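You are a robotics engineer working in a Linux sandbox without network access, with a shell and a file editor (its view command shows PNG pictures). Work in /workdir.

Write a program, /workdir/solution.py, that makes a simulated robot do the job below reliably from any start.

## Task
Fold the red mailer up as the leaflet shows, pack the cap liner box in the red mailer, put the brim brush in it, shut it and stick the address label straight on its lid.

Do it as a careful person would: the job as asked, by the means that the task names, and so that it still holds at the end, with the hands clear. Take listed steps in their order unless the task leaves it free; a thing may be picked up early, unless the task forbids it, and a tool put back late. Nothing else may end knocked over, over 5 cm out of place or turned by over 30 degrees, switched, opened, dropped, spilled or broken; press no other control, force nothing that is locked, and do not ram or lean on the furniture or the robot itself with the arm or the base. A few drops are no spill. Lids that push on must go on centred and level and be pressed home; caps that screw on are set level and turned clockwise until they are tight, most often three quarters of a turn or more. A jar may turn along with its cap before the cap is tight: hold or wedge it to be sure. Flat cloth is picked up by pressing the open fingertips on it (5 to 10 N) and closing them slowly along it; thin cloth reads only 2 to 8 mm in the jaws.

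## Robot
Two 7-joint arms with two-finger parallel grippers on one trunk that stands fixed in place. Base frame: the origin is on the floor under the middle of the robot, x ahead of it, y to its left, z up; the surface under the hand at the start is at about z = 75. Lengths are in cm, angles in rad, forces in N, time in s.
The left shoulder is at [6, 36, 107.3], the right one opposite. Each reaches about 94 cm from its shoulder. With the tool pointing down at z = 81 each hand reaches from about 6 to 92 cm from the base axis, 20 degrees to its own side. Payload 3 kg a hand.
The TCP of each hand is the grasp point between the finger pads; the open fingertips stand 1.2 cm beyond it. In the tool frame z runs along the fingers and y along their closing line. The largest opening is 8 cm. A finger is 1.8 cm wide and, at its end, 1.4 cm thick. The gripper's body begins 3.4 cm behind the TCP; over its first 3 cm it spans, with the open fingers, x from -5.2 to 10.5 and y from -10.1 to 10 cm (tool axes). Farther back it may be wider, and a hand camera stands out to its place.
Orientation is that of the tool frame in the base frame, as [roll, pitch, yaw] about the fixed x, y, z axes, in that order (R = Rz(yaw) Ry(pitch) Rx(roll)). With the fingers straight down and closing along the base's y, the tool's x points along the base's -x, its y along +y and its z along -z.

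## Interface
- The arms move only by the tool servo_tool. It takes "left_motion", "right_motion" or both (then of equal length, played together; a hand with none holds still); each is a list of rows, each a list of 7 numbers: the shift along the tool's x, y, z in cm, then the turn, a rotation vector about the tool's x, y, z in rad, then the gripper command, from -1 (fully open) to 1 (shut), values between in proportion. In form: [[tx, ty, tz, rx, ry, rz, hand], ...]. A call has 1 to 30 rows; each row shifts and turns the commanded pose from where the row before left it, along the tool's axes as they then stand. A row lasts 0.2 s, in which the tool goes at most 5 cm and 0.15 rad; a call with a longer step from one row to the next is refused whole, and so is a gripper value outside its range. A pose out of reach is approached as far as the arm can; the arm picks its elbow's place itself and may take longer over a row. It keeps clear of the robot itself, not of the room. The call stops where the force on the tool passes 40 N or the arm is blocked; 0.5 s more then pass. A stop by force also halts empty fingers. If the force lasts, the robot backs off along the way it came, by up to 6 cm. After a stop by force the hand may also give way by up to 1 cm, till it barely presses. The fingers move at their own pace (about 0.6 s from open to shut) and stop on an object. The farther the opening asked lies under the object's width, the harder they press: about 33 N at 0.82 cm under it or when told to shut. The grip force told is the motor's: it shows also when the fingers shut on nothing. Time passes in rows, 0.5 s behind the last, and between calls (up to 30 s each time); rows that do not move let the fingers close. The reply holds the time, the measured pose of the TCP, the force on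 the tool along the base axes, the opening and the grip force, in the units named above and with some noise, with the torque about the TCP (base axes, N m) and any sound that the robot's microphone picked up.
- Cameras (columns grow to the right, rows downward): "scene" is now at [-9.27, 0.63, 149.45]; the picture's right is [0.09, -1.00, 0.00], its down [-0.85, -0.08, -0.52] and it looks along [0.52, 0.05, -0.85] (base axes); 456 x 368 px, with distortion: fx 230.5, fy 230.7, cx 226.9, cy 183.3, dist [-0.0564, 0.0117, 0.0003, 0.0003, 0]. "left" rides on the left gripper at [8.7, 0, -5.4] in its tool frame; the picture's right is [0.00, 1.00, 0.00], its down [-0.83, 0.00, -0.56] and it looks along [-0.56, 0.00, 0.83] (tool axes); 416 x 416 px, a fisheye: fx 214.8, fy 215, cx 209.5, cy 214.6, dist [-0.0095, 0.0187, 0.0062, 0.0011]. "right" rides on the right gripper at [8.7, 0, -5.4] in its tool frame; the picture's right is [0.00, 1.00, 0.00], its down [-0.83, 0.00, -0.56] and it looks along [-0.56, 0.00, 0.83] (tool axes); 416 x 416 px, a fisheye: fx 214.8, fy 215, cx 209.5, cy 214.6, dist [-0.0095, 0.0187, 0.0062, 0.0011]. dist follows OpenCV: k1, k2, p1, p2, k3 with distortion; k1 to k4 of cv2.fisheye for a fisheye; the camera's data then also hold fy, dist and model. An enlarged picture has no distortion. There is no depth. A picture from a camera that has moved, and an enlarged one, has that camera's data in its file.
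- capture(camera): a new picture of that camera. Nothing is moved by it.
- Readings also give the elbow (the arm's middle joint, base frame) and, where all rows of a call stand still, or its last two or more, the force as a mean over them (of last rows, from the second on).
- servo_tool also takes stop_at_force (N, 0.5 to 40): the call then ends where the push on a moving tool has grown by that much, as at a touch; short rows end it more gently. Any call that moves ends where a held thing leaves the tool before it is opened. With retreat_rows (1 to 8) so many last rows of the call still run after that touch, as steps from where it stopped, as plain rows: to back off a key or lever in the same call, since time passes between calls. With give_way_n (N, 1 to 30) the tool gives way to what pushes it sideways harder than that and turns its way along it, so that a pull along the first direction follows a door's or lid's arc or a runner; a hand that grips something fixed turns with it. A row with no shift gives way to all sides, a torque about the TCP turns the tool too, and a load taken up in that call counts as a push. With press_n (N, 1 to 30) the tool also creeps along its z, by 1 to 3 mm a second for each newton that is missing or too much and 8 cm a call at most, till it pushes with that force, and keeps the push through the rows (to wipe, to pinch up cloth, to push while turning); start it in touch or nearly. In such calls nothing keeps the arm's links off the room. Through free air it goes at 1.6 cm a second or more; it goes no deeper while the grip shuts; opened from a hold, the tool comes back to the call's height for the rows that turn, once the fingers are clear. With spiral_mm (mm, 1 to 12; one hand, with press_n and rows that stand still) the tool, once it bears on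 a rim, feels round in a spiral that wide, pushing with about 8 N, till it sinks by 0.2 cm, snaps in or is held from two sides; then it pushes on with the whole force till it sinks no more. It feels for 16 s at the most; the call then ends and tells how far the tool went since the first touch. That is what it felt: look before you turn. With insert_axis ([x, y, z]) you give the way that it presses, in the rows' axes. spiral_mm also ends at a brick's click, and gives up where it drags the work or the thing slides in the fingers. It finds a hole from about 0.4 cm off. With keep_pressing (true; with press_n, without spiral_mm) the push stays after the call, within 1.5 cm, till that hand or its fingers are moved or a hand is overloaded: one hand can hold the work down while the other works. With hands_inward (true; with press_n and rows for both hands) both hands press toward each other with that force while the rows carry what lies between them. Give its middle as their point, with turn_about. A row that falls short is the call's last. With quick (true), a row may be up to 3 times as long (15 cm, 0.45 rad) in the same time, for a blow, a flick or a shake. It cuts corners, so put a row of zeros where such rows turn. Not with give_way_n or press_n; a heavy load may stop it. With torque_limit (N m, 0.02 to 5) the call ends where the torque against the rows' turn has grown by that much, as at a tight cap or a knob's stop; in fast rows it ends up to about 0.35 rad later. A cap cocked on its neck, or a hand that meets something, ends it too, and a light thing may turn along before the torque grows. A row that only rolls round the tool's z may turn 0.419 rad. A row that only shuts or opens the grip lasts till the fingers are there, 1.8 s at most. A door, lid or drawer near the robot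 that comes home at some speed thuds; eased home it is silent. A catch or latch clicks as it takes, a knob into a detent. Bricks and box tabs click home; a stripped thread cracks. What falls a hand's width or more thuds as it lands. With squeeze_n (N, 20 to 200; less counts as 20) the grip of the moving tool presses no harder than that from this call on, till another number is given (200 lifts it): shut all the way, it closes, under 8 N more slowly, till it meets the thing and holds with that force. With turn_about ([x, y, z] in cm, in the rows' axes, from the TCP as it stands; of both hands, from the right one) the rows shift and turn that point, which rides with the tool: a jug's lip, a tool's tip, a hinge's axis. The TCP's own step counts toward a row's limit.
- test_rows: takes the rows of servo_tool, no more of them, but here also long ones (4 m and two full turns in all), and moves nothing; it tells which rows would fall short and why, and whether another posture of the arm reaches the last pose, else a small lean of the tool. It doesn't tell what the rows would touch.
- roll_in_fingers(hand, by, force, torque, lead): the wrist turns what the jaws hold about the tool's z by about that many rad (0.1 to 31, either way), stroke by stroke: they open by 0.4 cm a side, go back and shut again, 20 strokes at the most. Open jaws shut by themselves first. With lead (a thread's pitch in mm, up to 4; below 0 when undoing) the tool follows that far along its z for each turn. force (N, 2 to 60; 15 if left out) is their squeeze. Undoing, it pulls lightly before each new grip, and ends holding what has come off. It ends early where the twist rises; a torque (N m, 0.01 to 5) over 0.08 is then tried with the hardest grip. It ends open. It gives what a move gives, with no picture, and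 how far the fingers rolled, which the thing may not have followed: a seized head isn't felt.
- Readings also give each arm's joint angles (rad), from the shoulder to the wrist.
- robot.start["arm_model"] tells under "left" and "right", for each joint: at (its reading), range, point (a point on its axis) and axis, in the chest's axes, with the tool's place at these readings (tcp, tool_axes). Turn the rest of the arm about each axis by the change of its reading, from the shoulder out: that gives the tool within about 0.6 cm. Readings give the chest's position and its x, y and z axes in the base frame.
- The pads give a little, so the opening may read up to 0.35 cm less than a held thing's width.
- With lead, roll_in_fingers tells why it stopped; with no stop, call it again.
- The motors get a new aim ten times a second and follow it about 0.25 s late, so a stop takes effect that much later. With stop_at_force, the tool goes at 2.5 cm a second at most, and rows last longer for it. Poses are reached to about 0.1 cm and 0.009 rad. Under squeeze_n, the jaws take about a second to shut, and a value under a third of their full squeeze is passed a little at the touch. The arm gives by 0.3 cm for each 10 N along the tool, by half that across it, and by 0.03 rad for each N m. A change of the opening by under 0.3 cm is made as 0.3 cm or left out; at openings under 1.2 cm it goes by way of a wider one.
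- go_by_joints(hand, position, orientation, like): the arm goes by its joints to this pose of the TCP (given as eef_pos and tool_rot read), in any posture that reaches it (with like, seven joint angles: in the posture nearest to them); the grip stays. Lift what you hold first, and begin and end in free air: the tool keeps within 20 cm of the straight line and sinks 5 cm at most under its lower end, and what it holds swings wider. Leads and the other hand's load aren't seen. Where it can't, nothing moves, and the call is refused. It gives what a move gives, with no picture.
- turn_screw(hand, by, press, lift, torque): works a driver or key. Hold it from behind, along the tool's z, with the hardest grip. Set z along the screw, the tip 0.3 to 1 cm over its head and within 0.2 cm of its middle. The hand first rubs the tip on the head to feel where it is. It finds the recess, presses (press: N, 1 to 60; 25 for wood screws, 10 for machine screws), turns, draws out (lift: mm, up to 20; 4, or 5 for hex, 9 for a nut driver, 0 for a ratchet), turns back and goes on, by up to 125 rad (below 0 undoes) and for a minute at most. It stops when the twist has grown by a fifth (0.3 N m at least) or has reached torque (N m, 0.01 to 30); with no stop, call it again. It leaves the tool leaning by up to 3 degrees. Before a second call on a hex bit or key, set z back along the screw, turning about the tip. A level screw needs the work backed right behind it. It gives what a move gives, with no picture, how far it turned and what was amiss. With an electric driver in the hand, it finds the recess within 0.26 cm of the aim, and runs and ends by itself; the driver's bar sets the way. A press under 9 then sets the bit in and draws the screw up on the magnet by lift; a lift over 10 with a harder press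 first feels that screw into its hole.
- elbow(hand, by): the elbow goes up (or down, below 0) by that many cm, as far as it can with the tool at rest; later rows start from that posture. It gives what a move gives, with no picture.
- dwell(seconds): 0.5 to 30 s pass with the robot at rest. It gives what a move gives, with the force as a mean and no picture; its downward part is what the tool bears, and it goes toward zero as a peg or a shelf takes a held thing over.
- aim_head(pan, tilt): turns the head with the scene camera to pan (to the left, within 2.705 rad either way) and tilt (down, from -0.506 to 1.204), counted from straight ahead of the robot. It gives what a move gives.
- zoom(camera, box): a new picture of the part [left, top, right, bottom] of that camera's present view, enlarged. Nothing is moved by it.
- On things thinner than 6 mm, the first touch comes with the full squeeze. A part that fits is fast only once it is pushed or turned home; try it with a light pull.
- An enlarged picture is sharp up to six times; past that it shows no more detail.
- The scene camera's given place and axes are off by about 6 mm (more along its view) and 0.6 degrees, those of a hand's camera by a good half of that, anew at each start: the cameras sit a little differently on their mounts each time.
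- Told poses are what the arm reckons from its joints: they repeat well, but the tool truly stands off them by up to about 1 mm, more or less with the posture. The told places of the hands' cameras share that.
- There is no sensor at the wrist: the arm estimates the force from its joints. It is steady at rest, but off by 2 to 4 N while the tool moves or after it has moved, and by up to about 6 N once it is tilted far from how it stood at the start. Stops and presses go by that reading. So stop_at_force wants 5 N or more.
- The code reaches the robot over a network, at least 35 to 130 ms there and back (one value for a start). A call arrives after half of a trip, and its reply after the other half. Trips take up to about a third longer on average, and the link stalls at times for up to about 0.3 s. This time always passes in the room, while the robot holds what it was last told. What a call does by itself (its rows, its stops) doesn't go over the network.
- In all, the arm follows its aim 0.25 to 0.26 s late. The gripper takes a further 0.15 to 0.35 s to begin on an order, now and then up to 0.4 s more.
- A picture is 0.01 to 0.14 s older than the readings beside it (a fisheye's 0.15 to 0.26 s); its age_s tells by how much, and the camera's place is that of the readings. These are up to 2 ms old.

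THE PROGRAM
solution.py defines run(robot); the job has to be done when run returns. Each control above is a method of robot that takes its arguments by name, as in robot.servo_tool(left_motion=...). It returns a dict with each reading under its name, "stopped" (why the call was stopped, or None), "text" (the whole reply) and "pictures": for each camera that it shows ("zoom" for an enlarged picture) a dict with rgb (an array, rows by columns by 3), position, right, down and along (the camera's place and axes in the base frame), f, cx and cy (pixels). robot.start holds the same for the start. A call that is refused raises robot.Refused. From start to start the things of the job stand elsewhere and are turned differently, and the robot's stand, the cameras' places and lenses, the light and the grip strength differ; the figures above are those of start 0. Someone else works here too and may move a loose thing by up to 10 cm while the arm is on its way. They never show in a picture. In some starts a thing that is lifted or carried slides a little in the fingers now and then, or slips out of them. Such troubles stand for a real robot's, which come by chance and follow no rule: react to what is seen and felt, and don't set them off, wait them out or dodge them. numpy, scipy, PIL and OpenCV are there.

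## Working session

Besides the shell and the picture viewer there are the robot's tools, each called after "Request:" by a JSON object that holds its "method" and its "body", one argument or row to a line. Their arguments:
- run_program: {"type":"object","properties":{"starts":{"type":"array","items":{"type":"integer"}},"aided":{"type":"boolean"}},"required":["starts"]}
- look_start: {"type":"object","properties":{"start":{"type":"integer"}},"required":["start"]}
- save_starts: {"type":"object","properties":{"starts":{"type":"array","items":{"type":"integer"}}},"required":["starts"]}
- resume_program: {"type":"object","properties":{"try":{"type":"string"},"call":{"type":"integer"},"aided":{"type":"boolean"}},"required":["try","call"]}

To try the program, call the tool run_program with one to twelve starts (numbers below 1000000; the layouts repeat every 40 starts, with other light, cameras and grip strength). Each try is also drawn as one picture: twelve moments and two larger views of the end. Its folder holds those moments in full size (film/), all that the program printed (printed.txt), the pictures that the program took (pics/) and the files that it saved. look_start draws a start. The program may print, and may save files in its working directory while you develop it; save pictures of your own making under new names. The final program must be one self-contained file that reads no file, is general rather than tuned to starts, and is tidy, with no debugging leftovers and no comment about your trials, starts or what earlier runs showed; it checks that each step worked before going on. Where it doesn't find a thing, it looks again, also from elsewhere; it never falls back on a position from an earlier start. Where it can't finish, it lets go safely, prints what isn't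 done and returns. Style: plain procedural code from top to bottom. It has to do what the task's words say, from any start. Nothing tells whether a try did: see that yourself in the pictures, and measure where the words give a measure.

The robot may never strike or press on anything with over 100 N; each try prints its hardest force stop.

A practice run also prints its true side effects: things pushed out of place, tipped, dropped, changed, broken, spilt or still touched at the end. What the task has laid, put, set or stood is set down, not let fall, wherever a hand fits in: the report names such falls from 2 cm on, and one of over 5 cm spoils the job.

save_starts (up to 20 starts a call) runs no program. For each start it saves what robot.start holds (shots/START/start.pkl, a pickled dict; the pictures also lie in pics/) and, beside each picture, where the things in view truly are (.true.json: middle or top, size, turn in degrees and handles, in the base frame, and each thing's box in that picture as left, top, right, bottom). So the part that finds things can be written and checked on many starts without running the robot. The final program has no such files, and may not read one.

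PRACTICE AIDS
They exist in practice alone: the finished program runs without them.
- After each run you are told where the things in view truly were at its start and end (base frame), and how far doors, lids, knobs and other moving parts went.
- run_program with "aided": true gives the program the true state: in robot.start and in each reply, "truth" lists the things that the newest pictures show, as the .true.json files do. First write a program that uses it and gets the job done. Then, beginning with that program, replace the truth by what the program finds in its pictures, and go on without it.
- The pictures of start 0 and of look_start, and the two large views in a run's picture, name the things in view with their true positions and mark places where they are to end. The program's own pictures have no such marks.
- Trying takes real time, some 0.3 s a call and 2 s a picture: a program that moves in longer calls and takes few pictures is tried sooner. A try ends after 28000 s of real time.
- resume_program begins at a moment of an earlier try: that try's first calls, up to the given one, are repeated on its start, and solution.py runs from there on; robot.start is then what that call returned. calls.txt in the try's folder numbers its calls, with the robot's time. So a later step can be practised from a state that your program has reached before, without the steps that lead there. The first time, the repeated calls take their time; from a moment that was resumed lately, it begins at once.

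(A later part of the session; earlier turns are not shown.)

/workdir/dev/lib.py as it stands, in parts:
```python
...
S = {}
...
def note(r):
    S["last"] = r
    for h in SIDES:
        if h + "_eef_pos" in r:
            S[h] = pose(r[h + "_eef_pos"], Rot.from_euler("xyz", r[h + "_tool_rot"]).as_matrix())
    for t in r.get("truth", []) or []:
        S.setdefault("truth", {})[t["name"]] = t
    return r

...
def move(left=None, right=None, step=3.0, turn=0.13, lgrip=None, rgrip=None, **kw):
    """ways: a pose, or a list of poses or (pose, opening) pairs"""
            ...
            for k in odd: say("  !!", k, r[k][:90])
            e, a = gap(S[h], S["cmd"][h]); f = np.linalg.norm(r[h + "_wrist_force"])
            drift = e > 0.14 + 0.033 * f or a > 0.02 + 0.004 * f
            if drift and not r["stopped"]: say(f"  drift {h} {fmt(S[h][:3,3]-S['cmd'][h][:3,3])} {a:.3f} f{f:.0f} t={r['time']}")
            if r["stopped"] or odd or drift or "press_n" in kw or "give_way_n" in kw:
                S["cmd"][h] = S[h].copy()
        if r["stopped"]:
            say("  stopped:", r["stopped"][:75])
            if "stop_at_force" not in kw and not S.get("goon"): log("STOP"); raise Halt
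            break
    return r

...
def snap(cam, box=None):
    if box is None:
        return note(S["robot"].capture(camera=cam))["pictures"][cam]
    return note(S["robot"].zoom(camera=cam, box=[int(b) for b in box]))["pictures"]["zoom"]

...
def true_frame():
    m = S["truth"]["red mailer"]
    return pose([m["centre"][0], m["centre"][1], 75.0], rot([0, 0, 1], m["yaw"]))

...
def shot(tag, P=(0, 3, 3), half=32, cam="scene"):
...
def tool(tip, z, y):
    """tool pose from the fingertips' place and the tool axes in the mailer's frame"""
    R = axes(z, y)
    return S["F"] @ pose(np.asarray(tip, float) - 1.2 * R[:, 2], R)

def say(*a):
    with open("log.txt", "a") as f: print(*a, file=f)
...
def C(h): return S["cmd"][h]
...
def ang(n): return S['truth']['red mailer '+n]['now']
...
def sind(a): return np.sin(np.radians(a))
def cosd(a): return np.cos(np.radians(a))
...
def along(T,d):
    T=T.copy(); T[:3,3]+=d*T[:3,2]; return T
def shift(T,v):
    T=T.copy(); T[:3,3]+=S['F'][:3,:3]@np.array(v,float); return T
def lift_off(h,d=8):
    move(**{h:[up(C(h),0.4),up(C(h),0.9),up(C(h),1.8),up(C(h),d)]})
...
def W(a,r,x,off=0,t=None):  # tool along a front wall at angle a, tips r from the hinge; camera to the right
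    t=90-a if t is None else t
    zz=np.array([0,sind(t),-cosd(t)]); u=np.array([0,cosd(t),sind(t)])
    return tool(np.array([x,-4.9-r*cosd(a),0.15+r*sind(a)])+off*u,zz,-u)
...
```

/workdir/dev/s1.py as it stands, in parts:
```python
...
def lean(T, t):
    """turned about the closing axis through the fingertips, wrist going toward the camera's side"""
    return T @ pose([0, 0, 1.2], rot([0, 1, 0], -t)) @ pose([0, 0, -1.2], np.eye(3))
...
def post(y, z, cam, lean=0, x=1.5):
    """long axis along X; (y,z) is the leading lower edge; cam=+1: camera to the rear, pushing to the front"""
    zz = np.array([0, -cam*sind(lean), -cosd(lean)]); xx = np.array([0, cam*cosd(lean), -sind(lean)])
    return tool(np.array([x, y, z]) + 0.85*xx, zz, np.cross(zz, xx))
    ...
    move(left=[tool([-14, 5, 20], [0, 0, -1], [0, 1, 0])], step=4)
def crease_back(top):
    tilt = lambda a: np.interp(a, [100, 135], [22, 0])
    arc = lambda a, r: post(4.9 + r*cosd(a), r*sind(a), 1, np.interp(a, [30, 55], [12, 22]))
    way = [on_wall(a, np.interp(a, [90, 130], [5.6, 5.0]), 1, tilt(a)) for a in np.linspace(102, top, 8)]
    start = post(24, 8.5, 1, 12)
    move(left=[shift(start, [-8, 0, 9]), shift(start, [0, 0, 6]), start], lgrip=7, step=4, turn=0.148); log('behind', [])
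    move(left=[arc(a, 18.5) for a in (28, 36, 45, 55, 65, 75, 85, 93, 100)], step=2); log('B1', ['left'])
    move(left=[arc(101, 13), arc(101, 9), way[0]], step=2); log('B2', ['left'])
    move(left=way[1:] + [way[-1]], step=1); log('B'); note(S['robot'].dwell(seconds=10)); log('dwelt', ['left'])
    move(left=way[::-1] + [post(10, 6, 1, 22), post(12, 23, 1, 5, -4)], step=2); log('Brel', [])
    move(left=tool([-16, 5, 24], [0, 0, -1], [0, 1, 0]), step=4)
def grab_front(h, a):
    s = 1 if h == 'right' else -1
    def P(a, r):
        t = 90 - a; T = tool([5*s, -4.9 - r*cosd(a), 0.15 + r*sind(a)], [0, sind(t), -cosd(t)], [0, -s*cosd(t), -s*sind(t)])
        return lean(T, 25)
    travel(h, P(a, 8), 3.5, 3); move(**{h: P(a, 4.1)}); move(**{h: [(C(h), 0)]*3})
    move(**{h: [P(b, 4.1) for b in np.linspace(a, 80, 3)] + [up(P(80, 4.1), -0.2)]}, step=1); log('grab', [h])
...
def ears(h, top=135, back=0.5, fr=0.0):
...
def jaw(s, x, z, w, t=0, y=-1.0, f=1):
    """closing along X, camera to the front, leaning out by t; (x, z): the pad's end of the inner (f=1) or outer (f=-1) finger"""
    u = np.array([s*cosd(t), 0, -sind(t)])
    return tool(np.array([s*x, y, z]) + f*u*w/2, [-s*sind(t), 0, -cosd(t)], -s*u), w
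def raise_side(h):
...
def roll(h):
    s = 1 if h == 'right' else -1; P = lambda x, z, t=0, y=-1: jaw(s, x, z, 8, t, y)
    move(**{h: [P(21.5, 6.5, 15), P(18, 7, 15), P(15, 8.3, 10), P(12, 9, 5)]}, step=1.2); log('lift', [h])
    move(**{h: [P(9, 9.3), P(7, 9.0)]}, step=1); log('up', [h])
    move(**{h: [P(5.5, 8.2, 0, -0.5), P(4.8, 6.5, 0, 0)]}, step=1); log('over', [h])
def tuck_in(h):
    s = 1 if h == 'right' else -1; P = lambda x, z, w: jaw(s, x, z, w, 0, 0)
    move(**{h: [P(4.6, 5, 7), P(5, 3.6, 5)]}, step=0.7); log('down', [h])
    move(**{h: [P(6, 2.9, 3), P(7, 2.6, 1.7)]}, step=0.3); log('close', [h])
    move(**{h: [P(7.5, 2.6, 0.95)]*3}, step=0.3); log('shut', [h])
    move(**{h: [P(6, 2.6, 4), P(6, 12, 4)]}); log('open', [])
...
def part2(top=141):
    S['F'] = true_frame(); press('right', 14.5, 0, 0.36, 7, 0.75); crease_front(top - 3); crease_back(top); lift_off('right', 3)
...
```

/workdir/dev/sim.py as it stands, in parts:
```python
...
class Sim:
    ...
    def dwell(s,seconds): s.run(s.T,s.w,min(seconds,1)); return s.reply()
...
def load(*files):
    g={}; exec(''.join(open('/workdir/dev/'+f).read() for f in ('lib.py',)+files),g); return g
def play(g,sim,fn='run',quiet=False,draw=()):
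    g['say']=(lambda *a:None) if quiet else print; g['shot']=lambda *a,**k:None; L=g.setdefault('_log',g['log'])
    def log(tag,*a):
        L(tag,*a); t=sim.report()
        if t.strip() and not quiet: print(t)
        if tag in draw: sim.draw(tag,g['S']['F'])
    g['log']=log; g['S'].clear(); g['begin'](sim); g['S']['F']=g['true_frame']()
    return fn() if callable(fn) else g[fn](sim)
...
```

Request:
{"method": "resume_program", "body": {
  "try": "031_start12",
  "call": 27,
  "aided": true
}}

```text
start 12: the program ran to its end; ended at 94 s after 13 calls; force stops 1, the hardest at 40 N; side effects: parcel lid is still touched; parcel right side is still touched; picture: runs/032_start12/film.png
truly, at the start (base frame, cm): red mailer middle [54.5, 14.4, 75.1], turned -91.0 degrees; cap liner box middle [55.7, -20.3, 76.6], turned -74.0 degrees; red mailer inside top [54.9, 14.4, 75.3], turned -91.0 degrees; brim brush middle [48.5, -22.3, 76.7], turned -74.0 degrees; address label middle [66.3, -17.4, 83.3], turned -74.0 degrees; label feeder middle [70.2, -16.3, 79.5], turned -74.0 degrees; parcel board middle [61.0, -18.8, 75.4], turned -74.0 degrees; red mailer left front ear middle [46.9, 24.7, 75.1], turned to -0.0 degrees (shut 90.0, open 0.0); red mailer front wall middle [46.6, 14.6, 75.1], turned to 0.0 degrees (shut 90.0, open 0.0); cap brush middle [70.9, -42.8, 76.6], turned -62.0 degrees; red mailer left outer wall middle [54.8, 25.8, 75.1], turned to -0.0 degrees (shut 90.0, open 0.0); red mailer left wall top middle [54.8, 29.2, 75.1], turned to -0.0 degrees (shut 90.0, open 0.0); red mailer left inner wall middle [54.9, 32.5, 75.1], turned to -0.0 degrees (shut 90.0, open 0.0); red mailer left back ear middle [62.5, 24.4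, 75.1], turned to 0.0 degrees (shut 90.0, open 0.0); red mailer right front ear middle [46.5, 4.4, 75.1], turned to -0.0 degrees (shut 90.0, open 0.0); red mailer back wall middle [62.5, 14.2, 75.1], turned to -0.0 degrees (shut 90.0, open 0.0)
truly, at the end (base frame, cm): red mailer middle [47.3, 13.7, 75.2], turned -89.0 degrees; red mailer inside top [47.7, 13.7, 75.3], turned -89.0 degrees; brim brush middle [48.5, -22.3, 76.7], turned -74.0 degrees; red mailer right wall top middle [47.6, -1.1, 75.2], turned to -0.3 degrees (shut 90.0, open 0.0); red mailer right inner wall middle [47.6, -4.4, 75.2], turned to 0.3 degrees (shut 90.0, open 0.0); red mailer right outer wall middle [47.5, 2.3, 75.2], turned to 0.0 degrees (shut 90.0, open 0.0); red mailer back wall middle [51.8, 13.8, 78.2], turned to 98.4 degrees (shut 90.0, open 0.0); red mailer lid middle [50.1, 13.7, 85.8], turned to 6.1 degrees (shut 90.0, open 0.0); red mailer right back ear middle [52.0, 3.6, 78.0], turned to 0.1 degrees (shut 90.0, open 0.0); red mailer right front ear middle [41.6, 3.4, 77.9], turned to -1.2 degrees (shut 90.0, open 0.0); red mailer right lid wing middle [50.3, 4.3, 85.8], turned to 0.1 degrees (shut 90.0, open 0.0); red mailer left lid wing middle [50.0, 23.1, 85.8], turned to 0.2 degrees (shut 90.0, open 0.0); red mailer tuck flap middle [48.3, 13.7, 92.9], turned to 0.5 degrees (shut 90.0, open 0.0); red mailer front wall middle [41.4, 13.6, 78.0], turned to 71.0 degrees (shut 90.0, open 0.0); red mailer left back ear middle [51.6, 23.9, 78.0], turned to 1.4 degrees (shut 90.0, open 0.0); red mailer left outer wall middle [47.1, 25.1, 75.2], turned to 0.0 degrees (shut 90.0, open 0.0)
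truly, parts that move: red mailer left front ear turns from 90 (shut) to 0 (open) degrees: -0 at the start, -3.1 to 1.4 on the way, -1.2 at the end; red mailer front wall turns from 90 (shut) to 0 (open) degrees: 0 at the start, 0 to 137.8 on the way, 71 at the end; red mailer left outer wall turns from 90 (shut) to 0 (open) degrees: -0 at the start, -3.1 to 0.8 on the way, 0 at the end; red mailer left wall top turns from 90 (shut) to 0 (open) degrees: -0 at the start, -0 to -0 on the way, 0 at the end; red mailer left inner wall turns from 90 (shut) to 0 (open) degrees: -0 at the start, -0 to -0 on the way, -0 at the end; red mailer left back ear turns from 90 (shut) to 0 (open) degrees: 0 at the start, 0 to 1.4 on the way, 1.4 at the end; red mailer right front ear turns from 90 (shut) to 0 (open) degrees: -0 at the start, -2.9 to -0 on the way, -1.2 at the end; red mailer back wall turns from 90 (shut) to 0 (open) degrees: -0 at the start, -0 to 98.5 on the way, 98.4 at the end
```

```bash
/workdir/last
```

```text
/workdir/runs/032_start12
[Ftop] t=56.6 R tip[5.44, -3.57, 3.86] f[0.2, 2.5, 13.5] w0.3 @[47.8, 13.6, 75.1] -90.0 t0 F=108 B=40 LFe=-1
  drift right [-0.13, 0.09, 0.23] 0.010 f2 t=61.6
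  drift right [0.15, -0.19, -0.62] 0.011 f2 t=62.6
[let go] t=62.6 @[47.8, 13.6, 75.1] -90.0 t0 F=54 B=40 LFe=-1
  drift right [0.0, -0.0, 0.79] 0.002 f18 t=66.3
[hold] t=66.3 R tip[14.51, -0.0, 0.59] f[4.2, -4.5, 16.7] w6.95 @[47.8, 13.6, 75.2] -90.0 t0 F=54 B=40
  drift left [-0.09, -0.05, 0.17] 0.006 f2 t=72.0
[F] t=76.3 L tip[1.46, -2.18, 3.57] f[-0.1, -3.8, 5.2] w7.02 R tip[14.49, 0.03, 0.59] f[1.8, -2.9, 15.8] w6.97 @[47.9, 13.6, 75.1] -90.0 t0 F=138 B=40 LFe=-3 RFe=-3 LBe=1
  drift left [0.04, 0.14, -0.13] 0.006 f1 t=81.1
[Frel] t=81.1 @[47.9, 13.6, 75.2] -90.0 t0 F=71 B=40 LFe=-1 RFe=-1
[behind] t=88.0 @[47.9, 13.7, 75.1] -90.0 t0 F=71 B=40 RFe=-1
[B1] t=92.2 L tip[1.46, 2.52, 17.95] f[-0.5, 1.3, 0.2] w7.02 @[47.9, 13.7, 75.2] -90.0 t0 F=71 B=96 lid=7 tuck=0 RFe=-1
  stopped: stopped in row 7 (left hand): the force on the tool passed its limit at 40 
[STOP] t=94.4 L tip[1.42, 4.67, 5.77] f[0.7, 2.1, 0.4] w7.02 R tip[14.46, 0.06, 0.63] f[1.4, -0.9, 0.8] w6.97 @[47.3, 13.7, 75.2] -89.0 t0 F=71 B=98 lid=6 tuck=0 RFe=-1
05:01:06
```

```bash
cd /workdir/dev; python3 - <<'E'
s=open('s1.py').read()
a=s.index('def crease_back'); b=s.index('def grab_front')
s=s[:a]+'''def crease_back(top):
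    arc = lambda a, r=13.5: post(4.9 + r*cosd(a), r*sind(a), 1, np.interp(a, [20, 60, 100, 135], [12, 20, 20, 0]), -0.5)
    way = [arc(a, np.interp(a, [20, 50, 75], [17.5, 15, 13.5])) for a in np.linspace(20, top, 15)]
    start = post(24, 5.5, 1, 12, -0.5)
    move(left=[shift(start, [-8, 0, 16]), shift(start, [0, 0, 12]), start], lgrip=7, step=4, turn=0.148); log('behind', [])
    move(left=way + [way[-1]], step=2.5); log('B', ['left']); note(S['robot'].dwell(seconds=10)); log('dwelt', ['left'])
    move(left=way[:6:-1] + [post(12, 14, 1, 20, -0.5), post(14, 24, 1, 5, -4)], step=3); log('Brel', [])
    move(left=tool([-16, 5, 24], [0, 0, -1], [0, 1, 0]), step=4)
'''+s[b:]
open('s1.py','w').write(s)
E
cat > t1.py <<'E'
from sim import *
g=load('s1.py'); globals().update(g)
try: play(g,Sim(at=(47.5,14,-90),ang={'front wall':53,'back wall':46}),lambda:(move(left=tool([-17, 18, 24], [0, 0, -1], [0, 1, 0])),part2()),draw=())
except Halt: pass
E
./ts | cut -c1-200 | tail -8; tail -9 ../runs/032_start12/calls.txt
```

```text
      L+:F=3 L-:F=5  near1.0(1, 5)
[behind] @[47.5, 13.9, 75.2] -90 t0 F=72 B=43 lid=-1 Ri=1
[B] L tip[-0.5, -4.73, 8.56] f[-0.1, 0.3, 2.3] @[47.5, 13.9, 75.2] -90 t0 F=72 B=134 lid=14 Rt=-1 Ri=1
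      L+:lid=2 L-:lid=1 L.body:tuck=1  near0.7(1, 5)
[dwelt] L tip[-0.5, -4.73, 8.56] f[-0.2, 0.4, 2.1] @[47.5, 13.9, 75.2] -90 t0 F=72 B=134 lid=14 RBe=-1 Rt=-1 Ri=1
      L+:lid=2 L-:lid=1 
[Brel] @[47.5, 13.9, 75.2] -90 t0 F=72 B=69 Ri=1
      L+:lid=1 L-:lid=2 L.body:tuck=0  near0.7(1, 5)
32 64.8 s servo_tool
33 66.3 s servo_tool
34 72.0 s servo_tool
35 76.3 s servo_tool
36 81.1 s servo_tool
37 84.2 s servo_tool
38 88.0 s servo_tool
39 92.2 s servo_tool
40 94.4 s servo_tool
```

```bash
cd /workdir/dev; cat > e8.py <<'E'
def main():
    S['F']=true_frame(); crease_back(143); lift_off('right', 3); shot('B')
    S['F'] = true_frame(); grab_front('right', ang('front wall')); S['F'] = true_frame(); ears('left', fr=0.5, back=1.0); shot('ears')
    raise_side('left'); shot('raised'); roll('left'); shot('over'); tuck_in('left'); shot('done')
E
./mk s1.py e8.py
```

```text
(no output)
```

Request:
{"method": "resume_program", "body": {
  "try": "032_start12",
  "call": 37,
  "aided": true
}}

```text
start 12: the program ran to its end; ended at 168 s after 35 calls; force stops 0; side effects: parcel front is still touched; parcel left side is still touched; parcel left inner is still touched; picture: runs/033_start12/film.png
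truly, at the start (base frame, cm): red mailer middle [54.5, 14.4, 75.1], turned -91.0 degrees; cap liner box middle [55.7, -20.3, 76.6], turned -74.0 degrees; red mailer inside top [54.9, 14.4, 75.3], turned -91.0 degrees; brim brush middle [48.5, -22.3, 76.7], turned -74.0 degrees; address label middle [66.3, -17.4, 83.3], turned -74.0 degrees; label feeder middle [70.2, -16.3, 79.5], turned -74.0 degrees; parcel board middle [61.0, -18.8, 75.4], turned -74.0 degrees; red mailer left front ear middle [46.9, 24.7, 75.1], turned to -0.0 degrees (shut 90.0, open 0.0); red mailer front wall middle [46.6, 14.6, 75.1], turned to 0.0 degrees (shut 90.0, open 0.0); cap brush middle [70.9, -42.8, 76.6], turned -62.0 degrees; red mailer left outer wall middle [54.8, 25.8, 75.1], turned to -0.0 degrees (shut 90.0, open 0.0); red mailer left wall top middle [54.8, 29.2, 75.1], turned to -0.0 degrees (shut 90.0, open 0.0); red mailer left inner wall middle [54.9, 32.5, 75.1], turned to -0.0 degrees (shut 90.0, open 0.0); red mailer left back ear middle [62.5, 24.4, 75.1], turned to 0.0 degrees (shut 90.0, open 0.0); red mailer right front ear middle [46.5, 4.4, 75.1], turned to -0.0 degrees (shut 90.0, open 0.0); red mailer back wall middle [62.5, 14.2, 75.1], turned to -0.0 degrees (shut 90.0, open 0.0)
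truly, at the end (base frame, cm): red mailer middle [47.6, 13.7, 75.1], turned -90.0 degrees; cap liner box middle [55.7, -20.3, 76.6], turned -74.0 degrees; red mailer inside top [48.0, 13.7, 75.3], turned -90.0 degrees; brim brush middle [48.5, -22.3, 76.7], turned -74.0 degrees; address label middle [66.3, -17.4, 83.3], turned -74.0 degrees; red mailer left inner wall middle [47.5, 21.4, 78.5], turned to 109.6 degrees (shut 90.0, open 0.0); red mailer left outer wall middle [47.5, 22.0, 78.2], turned to 89.9 degrees (shut 90.0, open 0.0); red mailer left wall top middle [47.5, 21.7, 81.4], turned to 70.3 degrees (shut 90.0, open 0.0); red mailer left front ear middle [44.2, 21.7, 78.4], turned to 89.4 degrees (shut 90.0, open 0.0); red mailer left back ear middle [51.5, 21.7, 78.6], turned to 89.4 degrees (shut 90.0, open 0.0); red mailer right front ear middle [42.2, 3.5, 78.0], turned to -1.2 degrees (shut 90.0, open 0.0); red mailer front wall middle [42.2, 13.7, 78.1], turned to 80.1 degrees (shut 90.0, open 0.0); red mailer right outer wall middle [47.6, 2.3, 75.2], turned to 0.5 degrees (shut 90.0, open 0.0); red mailer back wall middle [53.6, 13.7, 78.0], turned to 69.1 degrees (shut 90.0, open 0.0); red mailer left lid wing middle [54.9, 22.5, 85.8], turned to 43.9 degrees (shut 90.0, open 0.0); red mailer right wall top middle [47.7, -1.1, 75.2], turned to 0.0 degrees (shut 90.0, open 0.0)
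truly, parts that move: red mailer left front ear turns from 90 (shut) to 0 (open) degrees: -0 at the start, -3.1 to 138.5 on the way, 89.4 at the end; red mailer front wall turns from 90 (shut) to 0 (open) degrees: 0 at the start, 0 to 137.8 on the way, 80.1 at the end; red mailer left outer wall turns from 90 (shut) to 0 (open) degrees: -0 at the start, -0 to 92.7 on the way, 89.9 at the end; red mailer left wall top turns from 90 (shut) to 0 (open) degrees: -0 at the start, -0 to 77.4 on the way, 70.3 at the end; red mailer left inner wall turns from 90 (shut) to 0 (open) degrees: -0 at the start, -0 to 109.6 on the way, 109.6 at the end; red mailer left back ear turns from 90 (shut) to 0 (open) degrees: 0 at the start, -0.9 to 118.5 on the way, 89.4 at the end; red mailer right front ear turns from 90 (shut) to 0 (open) degrees: -0 at the start, -2.9 to -0 on the way, -1.2 at the end; red mailer back wall turns from 90 (shut) to 0 (open) degrees: -0 at the start, -0 to 141.3 on the way, 69.1 at the end
```

```bash
/workdir/last
```

```text
/workdir/runs/033_start12
  drift left [0.52, 0.36, 0.51] 0.012 f12 t=88.2
[behind] t=88.2 @[47.6, 13.6, 75.1] -90.0 t0 F=71 B=36 RFe=-1
  drift left [-0.27, -0.23, -0.67] 0.028 f8 t=92.6
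[B] t=92.6 L tip[-0.27, -5.27, 7.45] f[2.3, 6.5, 3.1] w7.04 @[47.4, 13.7, 75.2] -89.0 t0 F=71 B=139 lid=13 tuck=-66 Rw=-7 RFe=-1 RBe=-4
[dwelt] t=103.4 L tip[-0.29, -5.41, 7.39] f[3.0, 3.0, 2.3] w7.04 @[47.4, 13.7, 75.2] -89.0 t0 F=71 B=141 lid=10 tuck=-65 Rw=-7 RFe=-1 RBe=-11
  drift left [0.14, -0.18, -0.45] 0.020 f1 t=106.8
[Brel] t=106.8 @[47.6, 13.7, 75.2] -90.0 t0 F=71 B=80 tuck=-35 Rw=8 RFe=-1 RBe=-1 Ro=-1
  drift right [-0.15, -0.05, -0.68] 0.002 f3 t=111.6
   shot B: @[47.6, 13.7, 75.2] -90.0 t0 F=71 B=80 tuck=-35 Rw=8 RFe=-1 RBe=-1
[grab] t=118.2 R tip[4.97, -5.6, 4.17] f[1.5, -3.2, 2.9] w0.3 @[47.7, 13.7, 75.2] -90.0 t0 F=80 B=80 Rw=8 LFe=-1 RFe=-1 RBe=-1
[front ear] t=126.6 L tip[-9.16, -2.12, 3.15] f[-0.3, 1.0, 0.9] w4.0 @[47.7, 13.6, 75.1] -90.0 t0 F=80 B=79 LFe=138 RFe=-1 LBe=-1
[rel] t=128.4 @[47.7, 13.7, 75.1] -90.0 t0 F=80 LFe=70 RFe=-1 LBe=-1 RBe=-1
[ear45] t=134.2 L tip[-13.32, 5.09, 3.51] f[-4.7, 1.1, 0.6] w3.01 @[48.0, 13.3, 75.2] -92.0 t0 F=80 Lw=7 LFe=70 RFe=-1 LBe=40 RBe=-1 Ro=1
[back ear] t=135.9 L tip[-9.18, 2.79, 2.94] f[-2.2, 0.4, 1.1] w4.0 @[48.3, 13.0, 75.2] -95.0 t0 F=79 B=74 Lw=77 LFe=70 RFe=-1 LBe=115
[dwelt] t=141.5 L tip[-9.17, 2.83, 2.98] f[-1.7, 0.0, 0.5] w4.03 @[48.3, 13.1, 75.1] -94.0 t0 F=79 B=72 Lw=79 LFe=70 RFe=-1 LBe=118
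[rel] t=143.3 @[47.6, 13.7, 75.1] -90.0 t0 F=80 Lw=44 LFe=70 RFe=-1 LBe=68 RBe=-1
   shot ears: @[47.6, 13.7, 75.1] -90.0 t0 F=80 Lw=44 LFe=70 RFe=-1 LBe=68 RBe=-1
  drift left [-0.01, -0.16, -0.07] 0.006 f1 t=145.7
[lifted] t=146.9 L tip[-21.33, -0.97, 2.34] f[0.1, -0.7, -0.3] w5.04 R tip[5.0, -5.67, 6.97] f[2.8, 1.4, -1.7] w0.3 @[47.4, 13.7, 76.6] -90.0 t17 F=64 B=72 LFe=70 RFe=-1 LBe=68 RBe=-1
[under] t=149.7 L tip[-18.1, -0.98, 2.79] f[-0.6, 0.8, -0.8] w5.06 R tip[4.96, -5.59, 4.12] f[2.7, 0.3, 1.5] w0.3 @[47.7, 13.7, 75.2] -90.0 t0 F=80 B=72 LFe=70 RFe=-1 LBe=68 RBe=-1 Lo=7 Lt=5 Li=5
[raised] t=153.4 L tip[-6.86, -0.94, 10.92] f[-0.6, -0.2, -0.5] w5.15 @[47.6, 13.7, 75.2] -90.0 t0 F=80 Lw=44 LFe=87 RFe=-1 LBe=85 Lo=80 Lt=7 Li=6
[rest] t=155.8 @[47.6, 13.7, 75.2] -90.0 t0 F=80 B=70 Rw=8 LFe=71 RFe=-1 RBe=-1 Lt=1 Li=1
   shot raised: @[47.6, 13.7, 75.2] -90.0 t0 F=80 B=70 Rw=8 LFe=71 RFe=-1 RBe=-1 Lt=1 Li=1
[lift] t=159.3 L tip[-16.01, -1.0, 8.7] f[-1.4, 1.3, 0.2] w7.98 @[47.7, 13.6, 75.1] -90.0 t0 F=80 Lw=44 LFe=83 RFe=-1 LBe=79 RBe=-1 Lo=67 Lt=18 Li=14
[up] t=161.3 L tip[-11.11, -0.93, 9.01] f[-1.9, 0.1, -0.2] w7.94 @[47.7, 13.6, 75.2] -90.0 t0 F=80 Lw=44 LFe=105 RFe=-1 LBe=97 RBe=-1 Lo=93 Lt=25 Li=18
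[over] t=162.6 L tip[-8.82, 0.04, 6.62] f[-0.7, 0.9, 3.0] w7.98 @[47.8, 13.5, 75.1] -90.0 t0 F=80 B=70 Lw=44 LFe=95 RFe=-1 LBe=93 Lo=91 Lt=70 Li=20
   shot over: @[47.8, 13.5, 75.1] -90.0 t0 F=80 B=70 Lw=44 LFe=95 RFe=-1 LBe=93 Lo=91 Lt=70 Li=20
[down] t=164.5 L tip[-7.56, 0.02, 3.62] f[1.6, 0.4, 2.1] w5.01 @[47.6, 13.7, 75.1] -90.0 t0 F=80 B=69 Lw=44 LFe=90 RFe=-1 LBe=89 Lo=90 Lt=75 Li=65
[close] t=166.1 L tip[-7.81, 0.05, 2.66] f[2.3, 0.3, 1.3] w1.75 @[47.6, 13.7, 75.1] -90.0 t0 F=80 B=69 Lw=44 LFe=89 RFe=-1 LBe=89 Lo=89 Lt=77 Li=93
  stopped: stopped in row 3 (left hand): the held thing left the tool; the commanded p
[STOP] t=167.6 L tip[-8.01, 0.06, 2.61] f[1.3, -0.5, 0.6] w0.94 R tip[4.96, -5.71, 4.09] f[1.2, -0.0, -0.4] w0.3 @[47.6, 13.7, 75.1] -90.0 t0 F=80 B=69 Lw=44 LFe=89 RFe=-1 LBe=89 Lo=90 Lt=70 Li=110 Ro=0
05:08:00
```

View /workdir/shots.jpg

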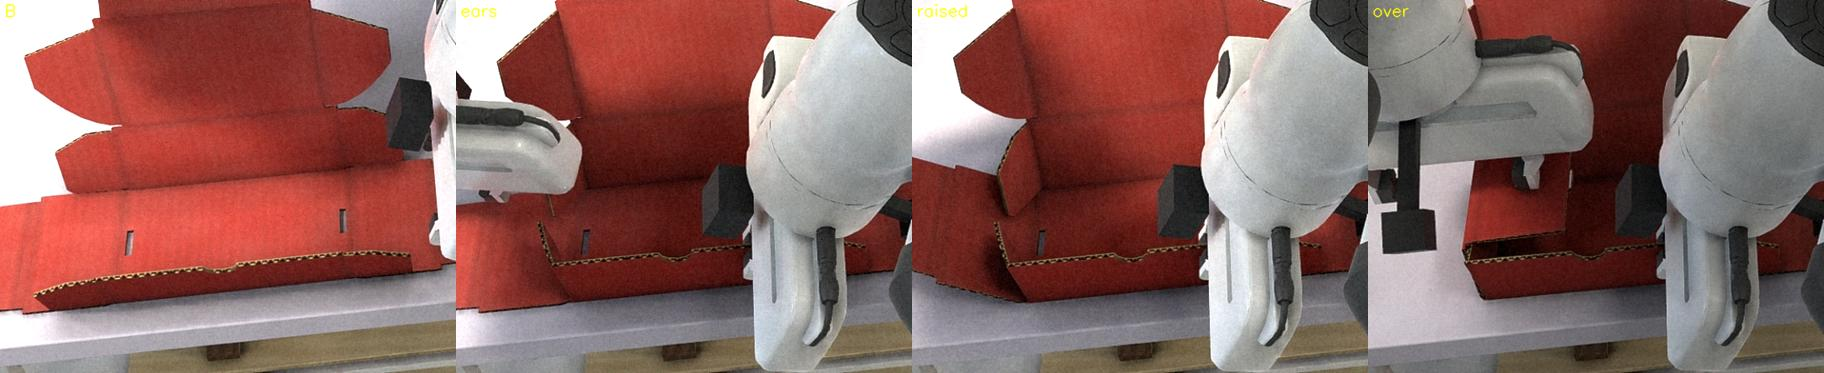

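```bash
cd /workdir; tail -8 runs/033_start12/calls.txt; ls runs/033_start12 runs/033_start12/film
```

```text
65 155.9 s zoom
66 159.3 s servo_tool
67 161.3 s servo_tool
68 162.6 s servo_tool
69 162.7 s zoom
70 164.5 s servo_tool
71 166.1 s servo_tool
72 167.6 s servo_tool
runs/033_start12:
calls.txt
film
film.png
log.txt
pics
printed.txt
shots.jpg
solution.py

runs/033_start12/film:
00_51s.png
01_57s.png
02_72s.png
03_81s.png
04_88s.png
05_110s.png
06_112s.png
07_127s.png
08_134s.png
09_142s.png
10_159s.png
11_168s.png
```

```bash
cd /workdir/dev; python3 - <<'E'
s=open('lib.py').read()
s=s.replace('''    S["last"] = r
''','''    S["last"] = r
    for line in r.get("text", "").split("\\n"):
        if "click" in line or "thud" in line or "crack" in line: say("  >>", line[:100])
''')
s=s.replace('''if "stop_at_force" not in kw and not S.get("goon"):''','''if "stop_at_force" not in kw and not S.get("goon") and "held thing" not in r["stopped"]:''')
open('lib.py','w').write(s)
E
cat > e8.py <<'E'
def main():
    S['F']=true_frame(); h='left'; s=-1; P = lambda x, z, w: jaw(s, x, z, w, 0, 0)
    say(S['last']['text'][:300])
    for z in (2.6,2.3,2.0,1.6):
        move(left=[P(7.55,z,0.6)]*2,step=0.2); log(f'z{z}',[h])
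    for w in (1.2,1.8,2.6):
        move(left=[P(8.02-w/2,1.6,w)]*2,step=0.2); log(f'w{w}',[h])
    shot('open')
E
./mk s1.py e8.py
```

```text
(no output)
```

Request:
{"method": "resume_program", "body": {
  "try": "033_start12",
  "call": 72,
  "aided": true
}}

```text
start 12: the program ran to its end; ended at 178 s after 9 calls; force stops 0; side effects: parcel front is still touched; parcel left roll is still touched; picture: runs/034_start12/film.png
truly, at the start (base frame, cm): red mailer middle [54.5, 14.4, 75.1], turned -91.0 degrees; cap liner box middle [55.7, -20.3, 76.6], turned -74.0 degrees; red mailer inside top [54.9, 14.4, 75.3], turned -91.0 degrees; brim brush middle [48.5, -22.3, 76.7], turned -74.0 degrees; address label middle [66.3, -17.4, 83.3], turned -74.0 degrees; label feeder middle [70.2, -16.3, 79.5], turned -74.0 degrees; parcel board middle [61.0, -18.8, 75.4], turned -74.0 degrees; red mailer left front ear middle [46.9, 24.7, 75.1], turned to -0.0 degrees (shut 90.0, open 0.0); red mailer front wall middle [46.6, 14.6, 75.1], turned to 0.0 degrees (shut 90.0, open 0.0); cap brush middle [70.9, -42.8, 76.6], turned -62.0 degrees; red mailer left outer wall middle [54.8, 25.8, 75.1], turned to -0.0 degrees (shut 90.0, open 0.0); red mailer left wall top middle [54.8, 29.2, 75.1], turned to -0.0 degrees (shut 90.0, open 0.0); red mailer left inner wall middle [54.9, 32.5, 75.1], turned to -0.0 degrees (shut 90.0, open 0.0); red mailer left back ear middle [62.5, 24.4, 75.1], turned to 0.0 degrees (shut 90.0, open 0.0); red mailer right front ear middle [46.5, 4.4, 75.1], turned to -0.0 degrees (shut 90.0, open 0.0); red mailer back wall middle [62.5, 14.2, 75.1], turned to -0.0 degrees (shut 90.0, open 0.0)
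truly, at the end (base frame, cm): red mailer middle [47.6, 13.7, 75.2], turned -90.0 degrees; cap liner box middle [55.7, -20.3, 76.6], turned -74.0 degrees; red mailer inside top [48.0, 13.7, 75.3], turned -90.0 degrees; brim brush middle [48.5, -22.3, 76.7], turned -74.0 degrees; address label middle [66.3, -17.4, 83.3], turned -74.0 degrees; red mailer left outer wall middle [47.5, 22.1, 78.2], turned to 89.1 degrees (shut 90.0, open 0.0); red mailer left inner wall middle [47.5, 21.1, 78.5], turned to 97.7 degrees (shut 90.0, open 0.0); red mailer left wall top middle [47.5, 21.8, 81.3], turned to 74.8 degrees (shut 90.0, open 0.0); red mailer left front ear middle [44.2, 21.7, 78.4], turned to 89.1 degrees (shut 90.0, open 0.0); red mailer left back ear middle [51.5, 21.8, 78.6], turned to 89.0 degrees (shut 90.0, open 0.0); red mailer right front ear middle [42.2, 3.6, 78.0], turned to -1.2 degrees (shut 90.0, open 0.0); red mailer front wall middle [42.2, 13.7, 78.1], turned to 80.1 degrees (shut 90.0, open 0.0); red mailer right outer wall middle [47.6, 2.3, 75.2], turned to 0.4 degrees (shut 90.0, open 0.0); red mailer back wall middle [53.6, 13.8, 78.0], turned to 69.1 degrees (shut 90.0, open 0.0); red mailer left lid wing middle [54.9, 22.6, 85.8], turned to 43.9 degrees (shut 90.0, open 0.0); red mailer right wall top middle [47.6, -1.1, 75.2], turned to 0.0 degrees (shut 90.0, open 0.0)
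truly, parts that move: red mailer left front ear turns from 90 (shut) to 0 (open) degrees: -0 at the start, -1.2 to 138.5 on the way, 89.1 at the end; red mailer front wall turns from 90 (shut) to 0 (open) degrees: 0 at the start, 0 to 80.5 on the way, 80.1 at the end; red mailer left outer wall turns from 90 (shut) to 0 (open) degrees: -0 at the start, -0 to 92.7 on the way, 89.1 at the end; red mailer left wall top turns from 90 (shut) to 0 (open) degrees: -0 at the start, -0 to 77.4 on the way, 74.8 at the end; red mailer left inner wall turns from 90 (shut) to 0 (open) degrees: -0 at the start, -0 to 110 on the way, 97.7 at the end; red mailer left back ear turns from 90 (shut) to 0 (open) degrees: 0 at the start, -0.9 to 118.5 on the way, 89 at the end; red mailer right front ear turns from 90 (shut) to 0 (open) degrees: -0 at the start, -1.2 to -0 on the way, -1.2 at the end; red mailer back wall turns from 90 (shut) to 0 (open) degrees: -0 at the start, -0 to 141.3 on the way, 69.1 at the end
```

```bash
/workdir/last
```

```text
/workdir/runs/034_start12
time: 167.6
left_eef_pos: [47.76, 21.7, 78.82]
left_tool_rot: [3.141, 0.002, -3.136]
left_wrist_force: [-0.5, -1.3, 0.6]
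left_mean force: [-0.17, -1.4, 1.74]
left_ft_torque: [-0.07, -0.12, 0.05]
left_width: 0.94
left_gripper_force: 1.4
left_joint angles: [-0.799, 0.635, 0.96, 2.471, -1.126, 0.567, 1
[z2.6] t=168.8 L tip[-7.95, 0.08, 2.6] f[-1.2, 1.3, -0.1] w0.92 @[47.5, 13.7, 75.2] -90.0 t0 F=80 B=69 Lw=44 LFe=90 RFe=-1 LBe=89 RBe=-1 Lo=90 Lt=70 Li=110 Ro=0
[z2.3] t=170.0 L tip[-7.93, 0.08, 2.6] f[-2.8, 1.2, 8.5] w0.92 @[47.5, 13.7, 75.2] -90.0 t0 F=80 B=69 Lw=44 LFe=90 RFe=-1 LBe=90 RBe=-1 Lo=90 Lt=70 Li=110 Ro=0
[z2.0] t=171.1 L tip[-7.91, 0.08, 2.57] f[-4.1, -0.6, 16.9] w0.92 @[47.5, 13.6, 75.2] -90.0 t0 F=80 B=69 Lw=44 LFe=90 RFe=-1 LBe=90 RBe=-1 Lo=90 Lt=70 Li=110 Ro=0
[z1.6] t=172.3 L tip[-7.94, 0.11, 2.19] f[-5.0, -1.2, 17.1] w0.92 @[47.5, 13.7, 75.2] -90.0 t0 F=80 B=69 Lw=44 LFe=90 RFe=-1 LBe=90 RBe=-1 Lo=90 Lt=71 Li=109 Ro=0
[w1.2] t=173.8 L tip[-7.94, 0.05, 2.0] f[0.5, -0.7, 12.3] w1.22 @[47.5, 13.7, 75.1] -90.0 t0 F=80 B=69 Lw=44 LFe=89 RFe=-1 LBe=89 RBe=-1 Lo=90 Lt=71 Li=107
  drift left [0.02, -0.13, 0.42] 0.005 f2 t=175.4
[w1.8] t=175.4 L tip[-7.89, 0.03, 2.02] f[2.1, -0.4, 1.0] w1.77 @[47.6, 13.7, 75.2] -90.0 t0 F=80 B=69 Lw=44 LFe=89 RFe=-1 LBe=89 RBe=-1 Lo=89 Lt=70 Li=103
[w2.6] t=177.3 L tip[-7.91, 0.05, 1.96] f[4.1, -3.9, 24.4] w2.67 @[47.6, 13.7, 75.2] -90.0 t0 F=80 B=69 Lw=44 LFe=89 RFe=-1 LBe=89 RBe=-1 Lo=89 Lt=75 Li=98
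   shot open: @[47.6, 13.7, 75.2] -90.0 t0 F=80 B=69 Lw=44 LFe=89 RFe=-1 LBe=89 Lo=89 Lt=75 Li=98
05:13:33
```

```bash
cd /workdir/dev; cat > e8.py <<'E'
def main():
    S['F']=true_frame(); h='left'; s=-1; P = lambda x, z, w: jaw(s, x, z, w, 0, 0)
    def G(a, r=4.1):
        t = 90 - a; T = tool([5, -4.9 - r*cosd(a), 0.15 + r*sind(a)], [0, sind(t), -cosd(t)], [0, -cosd(t), -sind(t)])
        return lean(T, 25)
    move(left=[P(7.3,2.5,1.4)]*2,step=0.3); move(right=[G(90)],step=0.5); log('F90')
    move(left=[P(7.3,1.4,1.4)]*2,step=0.3); log('press',[h]); move(left=[P(7.3,2.5,1.4)]*2,step=0.3)
    move(right=[C('right')]*2,rgrip=3); move(right=[along(C('right'),-5)]); log('free',[])
    Q=lambda y,z: tool([5,y+1.35,z],[0,0,-1],[0,-1,0])
    move(right=[(shift(C('right'),[8,0,10]),0),shift(Q(18,24),[10,-10,0]),Q(18,24),Q(18,16.5),Q(12,17.5)],step=4); y=12
    for i in range(4):
        snap('scene'); b=ang('back wall'); log('B',[]); y-=(91-b)*0.33; move(right=Q(y,18))
    move(left=[P(7.7,2.5,0.6)]*3,step=0.3); log('clamp',[h])
    move(right=[Q(18,18),Q(18,24),shift(Q(18,24),[10,-15,0]),shift(Q(0,12),[0,-12,0]),shift(Q(0,4.5),[0,-11,0])],step=4); log('front',[])
    move(right=[shift(Q(0,4.5),[0,-7.65,0])]*2,step=0.5); log('F',['right'])
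    for z in (2.0,1.6,1.2):
        move(left=[P(7.7,z,0.6)]*2,step=0.2); log(f'z{z}',[h])
    for w in (1.2,1.6):
        move(left=[P(8.02-w/2,1.2,w)]*2,step=0.2); log(f'w{w}',[h])
    move(left=[P(6,3,4),P(6,12,4)]); move(right=[shift(C('right'),[3,-3,10])]); log('open',[]); shot('open')
E
./mk s1.py e8.py
```

```text
(no output)
```

Request:
{"method": "resume_program", "body": {
  "try": "033_start12",
  "call": 72,
  "aided": true
}}

```text
start 12: the program ran to its end; ended at 206 s after 27 calls; force stops 0; side effects: none; picture: runs/035_start12/film.png
truly, at the start (base frame, cm): red mailer middle [54.5, 14.4, 75.1], turned -91.0 degrees; cap liner box middle [55.7, -20.3, 76.6], turned -74.0 degrees; red mailer inside top [54.9, 14.4, 75.3], turned -91.0 degrees; brim brush middle [48.5, -22.3, 76.7], turned -74.0 degrees; address label middle [66.3, -17.4, 83.3], turned -74.0 degrees; label feeder middle [70.2, -16.3, 79.5], turned -74.0 degrees; parcel board middle [61.0, -18.8, 75.4], turned -74.0 degrees; red mailer left front ear middle [46.9, 24.7, 75.1], turned to -0.0 degrees (shut 90.0, open 0.0); red mailer front wall middle [46.6, 14.6, 75.1], turned to 0.0 degrees (shut 90.0, open 0.0); cap brush middle [70.9, -42.8, 76.6], turned -62.0 degrees; red mailer left outer wall middle [54.8, 25.8, 75.1], turned to -0.0 degrees (shut 90.0, open 0.0); red mailer left wall top middle [54.8, 29.2, 75.1], turned to -0.0 degrees (shut 90.0, open 0.0); red mailer left inner wall middle [54.9, 32.5, 75.1], turned to -0.0 degrees (shut 90.0, open 0.0); red mailer left back ear middle [62.5, 24.4, 75.1], turned to 0.0 degrees (shut 90.0, open 0.0); red mailer right front ear middle [46.5, 4.4, 75.1], turned to -0.0 degrees (shut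 90.0, open 0.0); red mailer back wall middle [62.5, 14.2, 75.1], turned to -0.0 degrees (shut 90.0, open 0.0)
truly, at the end (base frame, cm): red mailer middle [49.1, 13.3, 75.1], turned -79.0 degrees; cap liner box middle [55.7, -20.3, 76.6], turned -74.0 degrees; red mailer inside top [49.4, 13.3, 75.3], turned -79.0 degrees; brim brush middle [48.5, -22.3, 76.7], turned -74.0 degrees; red mailer left inner wall middle [47.2, 22.8, 81.5], turned to 68.6 degrees (shut 90.0, open 0.0); red mailer left lid wing middle [54.3, 23.7, 85.6], turned to 21.8 degrees (shut 90.0, open 0.0); red mailer left wall top middle [46.7, 25.5, 80.0], turned to 40.6 degrees (shut 90.0, open 0.0); red mailer left back ear middle [51.4, 22.7, 78.6], turned to 68.4 degrees (shut 90.0, open 0.0); red mailer left front ear middle [43.5, 21.1, 78.5], turned to 70.2 degrees (shut 90.0, open 0.0); red mailer left outer wall middle [47.1, 23.5, 77.4], turned to 48.0 degrees (shut 90.0, open 0.0); red mailer lid middle [56.9, 14.8, 85.5], turned to 10.6 degrees (shut 90.0, open 0.0); red mailer tuck flap middle [58.0, 15.0, 92.8], turned to 3.0 degrees (shut 90.0, open 0.0); red mailer back wall middle [54.9, 14.4, 78.0], turned to 68.9 degrees (shut 90.0, open 0.0); red mailer front wall middle [43.3, 12.2, 78.0], turned to 71.4 degrees (shut 90.0, open 0.0); red mailer right front ear middle [45.2, 2.2, 77.9], turned to -1.1 degrees (shut 90.0, open 0.0); red mailer right lid wing middle [58.3, 5.5, 85.5], turned to 8.4 degrees (shut 90.0, open 0.0)
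truly, parts that move: red mailer left front ear turns from 90 (shut) to 0 (open) degrees: -0 at the start, -0 to 89.7 on the way, 70.2 at the end; red mailer front wall turns from 90 (shut) to 0 (open) degrees: 0 at the start, 0 to 89.5 on the way, 71.4 at the end; red mailer left outer wall turns from 90 (shut) to 0 (open) degrees: -0 at the start, -0 to 90.2 on the way, 48 at the end; red mailer left wall top turns from 90 (shut) to 0 (open) degrees: -0 at the start, -0 to 70.5 on the way, 40.6 at the end; red mailer left inner wall turns from 90 (shut) to 0 (open) degrees: -0 at the start, -0 to 115.1 on the way, 68.6 at the end; red mailer left back ear turns from 90 (shut) to 0 (open) degrees: 0 at the start, 0 to 89.7 on the way, 68.4 at the end; red mailer right front ear turns from 90 (shut) to 0 (open) degrees: -0 at the start, -1.2 to -0 on the way, -1.1 at the end; red mailer back wall turns from 90 (shut) to 0 (open) degrees: -0 at the start, -0 to 71.3 on the way, 68.9 at the end
```

```bash
/workdir/last | sed 's/ R[FB]e=-1//g; s/ Lw=44//'
```

```text
/workdir/runs/035_start12
[F90] t=170.1 L tip[-7.98, 0.04, 2.5] f[1.2, 1.2, 1.7] w1.47 R tip[5.01, -4.86, 4.26] f[0.1, -0.5, -2.0] w0.3 @[47.7, 13.7, 75.2] -90.0 t1 F=89 B=69 LFe=89 LBe=89 Lo=90 Lt=70 Li=107
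[press] t=171.6 L tip[-7.94, 0.02, 1.98] f[-1.0, -3.8, 18.8] w1.45 @[47.7, 13.6, 75.2] -90.0 t0 F=90 B=69 LFe=89 LBe=89 Lo=90 Lt=70 Li=106
[free] t=176.3 @[47.7, 13.9, 75.2] -90.0 t0 F=87 B=69 LFe=89 LBe=89 Lo=90 Lt=68 Li=105
[B] t=None @[47.2, 13.9, 75.2] -93.0 t0 F=85 B=71 lid=7 tuck=-33 Lw=38 Rw=8 LFe=89 LBe=89 Lo=90 Lt=68 Li=106
[B] t=None @[46.6, 14.0, 75.1] -97.0 t0 F=79 B=71 lid=32 tuck=-37 Lw=6 Rw=8 LFe=89 LBe=89 Lo=90 Lt=67 Li=108
[B] t=None @[44.3, 14.4, 75.2] -115.0 t1 F=79 B=71 lid=30 tuck=0 Lw=10 Rw=8 LFe=90 LBe=90 Lo=90 Lt=66 Li=114
  drift right [0.9, -0.46, 0.19] 0.024 f26 t=184.2
[B] t=None @[42.0, 15.1, 75.4] -132.0 t6 F=79 B=66 lid=29 tuck=32 Lw=22 Rw=8 LFe=89 LBe=90 Lo=90 Lt=67 Li=113
  stopped: stopped in row 4 (left hand): the held thing left the tool; the commanded p
[clamp] t=187.3 L tip[-7.99, 0.01, 2.49] f[0.5, -0.6, 0.1] w0.92 @[47.7, 13.7, 75.4] -90.0 t3 F=79 B=63 lid=9 Lw=22 LFe=90 LBe=90 Lo=90 Lt=65 Li=114
[front] t=192.8 @[47.7, 13.7, 75.4] -90.0 t3 F=79 B=58 lid=10 Lw=22 LFe=90 LBe=90 Lo=90 Lt=65 Li=115
[F] t=195.0 R tip[5.0, -6.28, 4.57] f[2.6, -3.5, 0.8] w0.0 @[48.1, 13.8, 75.4] -88.0 t3 F=85 B=58 Lw=22 LFe=90 LBe=90 Lo=90 Lt=65 Li=115
[z2.0] t=196.4 L tip[-7.95, 0.04, 2.19] f[-1.3, 1.6, 5.6] w0.92 @[48.0, 13.7, 75.2] -89.0 t0 F=86 B=58 Lw=22 LFe=90 LBe=90 Lo=90 Lt=65 Li=115
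[z1.6] t=197.6 L tip[-7.94, 0.06, 2.03] f[-1.8, -3.1, 15.5] w0.92 @[48.1, 13.6, 75.2] -89.0 t0 F=86 B=58 Lw=22 LFe=90 LBe=90 Lo=90 Lt=66 Li=114
[z1.2] t=198.8 L tip[-7.94, 0.07, 2.0] f[-2.4, -1.7, 24.1] w0.94 @[48.1, 13.6, 75.2] -89.0 t0 F=86 B=58 Lw=22 LFe=90 LBe=89 Lo=90 Lt=70 Li=110
[w1.2] t=200.8 L tip[-7.89, 0.09, 1.99] f[-1.1, -2.9, 24.4] w1.22 @[48.1, 13.6, 75.1] -89.0 t0 F=86 B=58 Lw=22 LFe=90 LBe=89 Lo=90 Lt=70 Li=109
  drift left [0.07, -0.15, 0.8] 0.011 f1 t=202.7
[w1.6] t=202.7 L tip[-7.86, 0.08, 2.0] f[0.2, -0.6, 0.8] w1.61 @[48.1, 13.9, 75.1] -89.0 t0 F=86 B=60 Lw=22 LFe=89 LBe=89 Lo=89 Lt=68 Li=104
  drift left [-0.02, 0.2, -0.85] 0.011 f2 t=204.1
[open] t=205.5 @[49.1, 13.3, 75.1] -79.0 t0 F=71 B=69 lid=11 tuck=3 Lw=22 LFe=70 LBe=68 Lo=48 Lt=41 Li=69
   shot open: @[49.1, 13.3, 75.1] -79.0 t0 F=71 B=69 lid=11 tuck=3 Lw=22 Rw=8 LFe=70 LBe=68 Lo=48 Lt=41 Li=69
05:16:55
```

```bash
cd /workdir/dev; cat > e8.py <<'E'
def main():
    S['F']=true_frame(); h='left'; s=-1; P = lambda x, z, w: jaw(s, x, z, w, 0, 0)
    lift_off('left',5); move(right=[W(b, 3.6, 5.5) for b in (55,45)], step=1)
    raise_side('left'); roll('left')
    move(left=[P(4.6, 5, 7), P(5, 3.6, 5)], step=0.7); log('down', [h])
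    for x,z,w in ((6,2.9,3),(6.6,2.7,2.2),(7,2.6,1.6),(7.3,2.6,1.25),(7.5,2.6,1.0),(7.5,1.9,1.0),(7.5,1.5,1.0)):
        move(left=[P(x,z,w)]*2, step=0.3); log(f'x{x}', [h])
    move(left=[P(7.3,3,1.5)]); log('o',[h]); move(left=[P(6,3,4),P(6,12,4)]); log('open',[]); shot('open')
E
./mk s1.py e8.py; grep -n " 34.4 s" ../runs/031_start12/calls.txt
```

```text
19:19 34.4 s servo_tool
```

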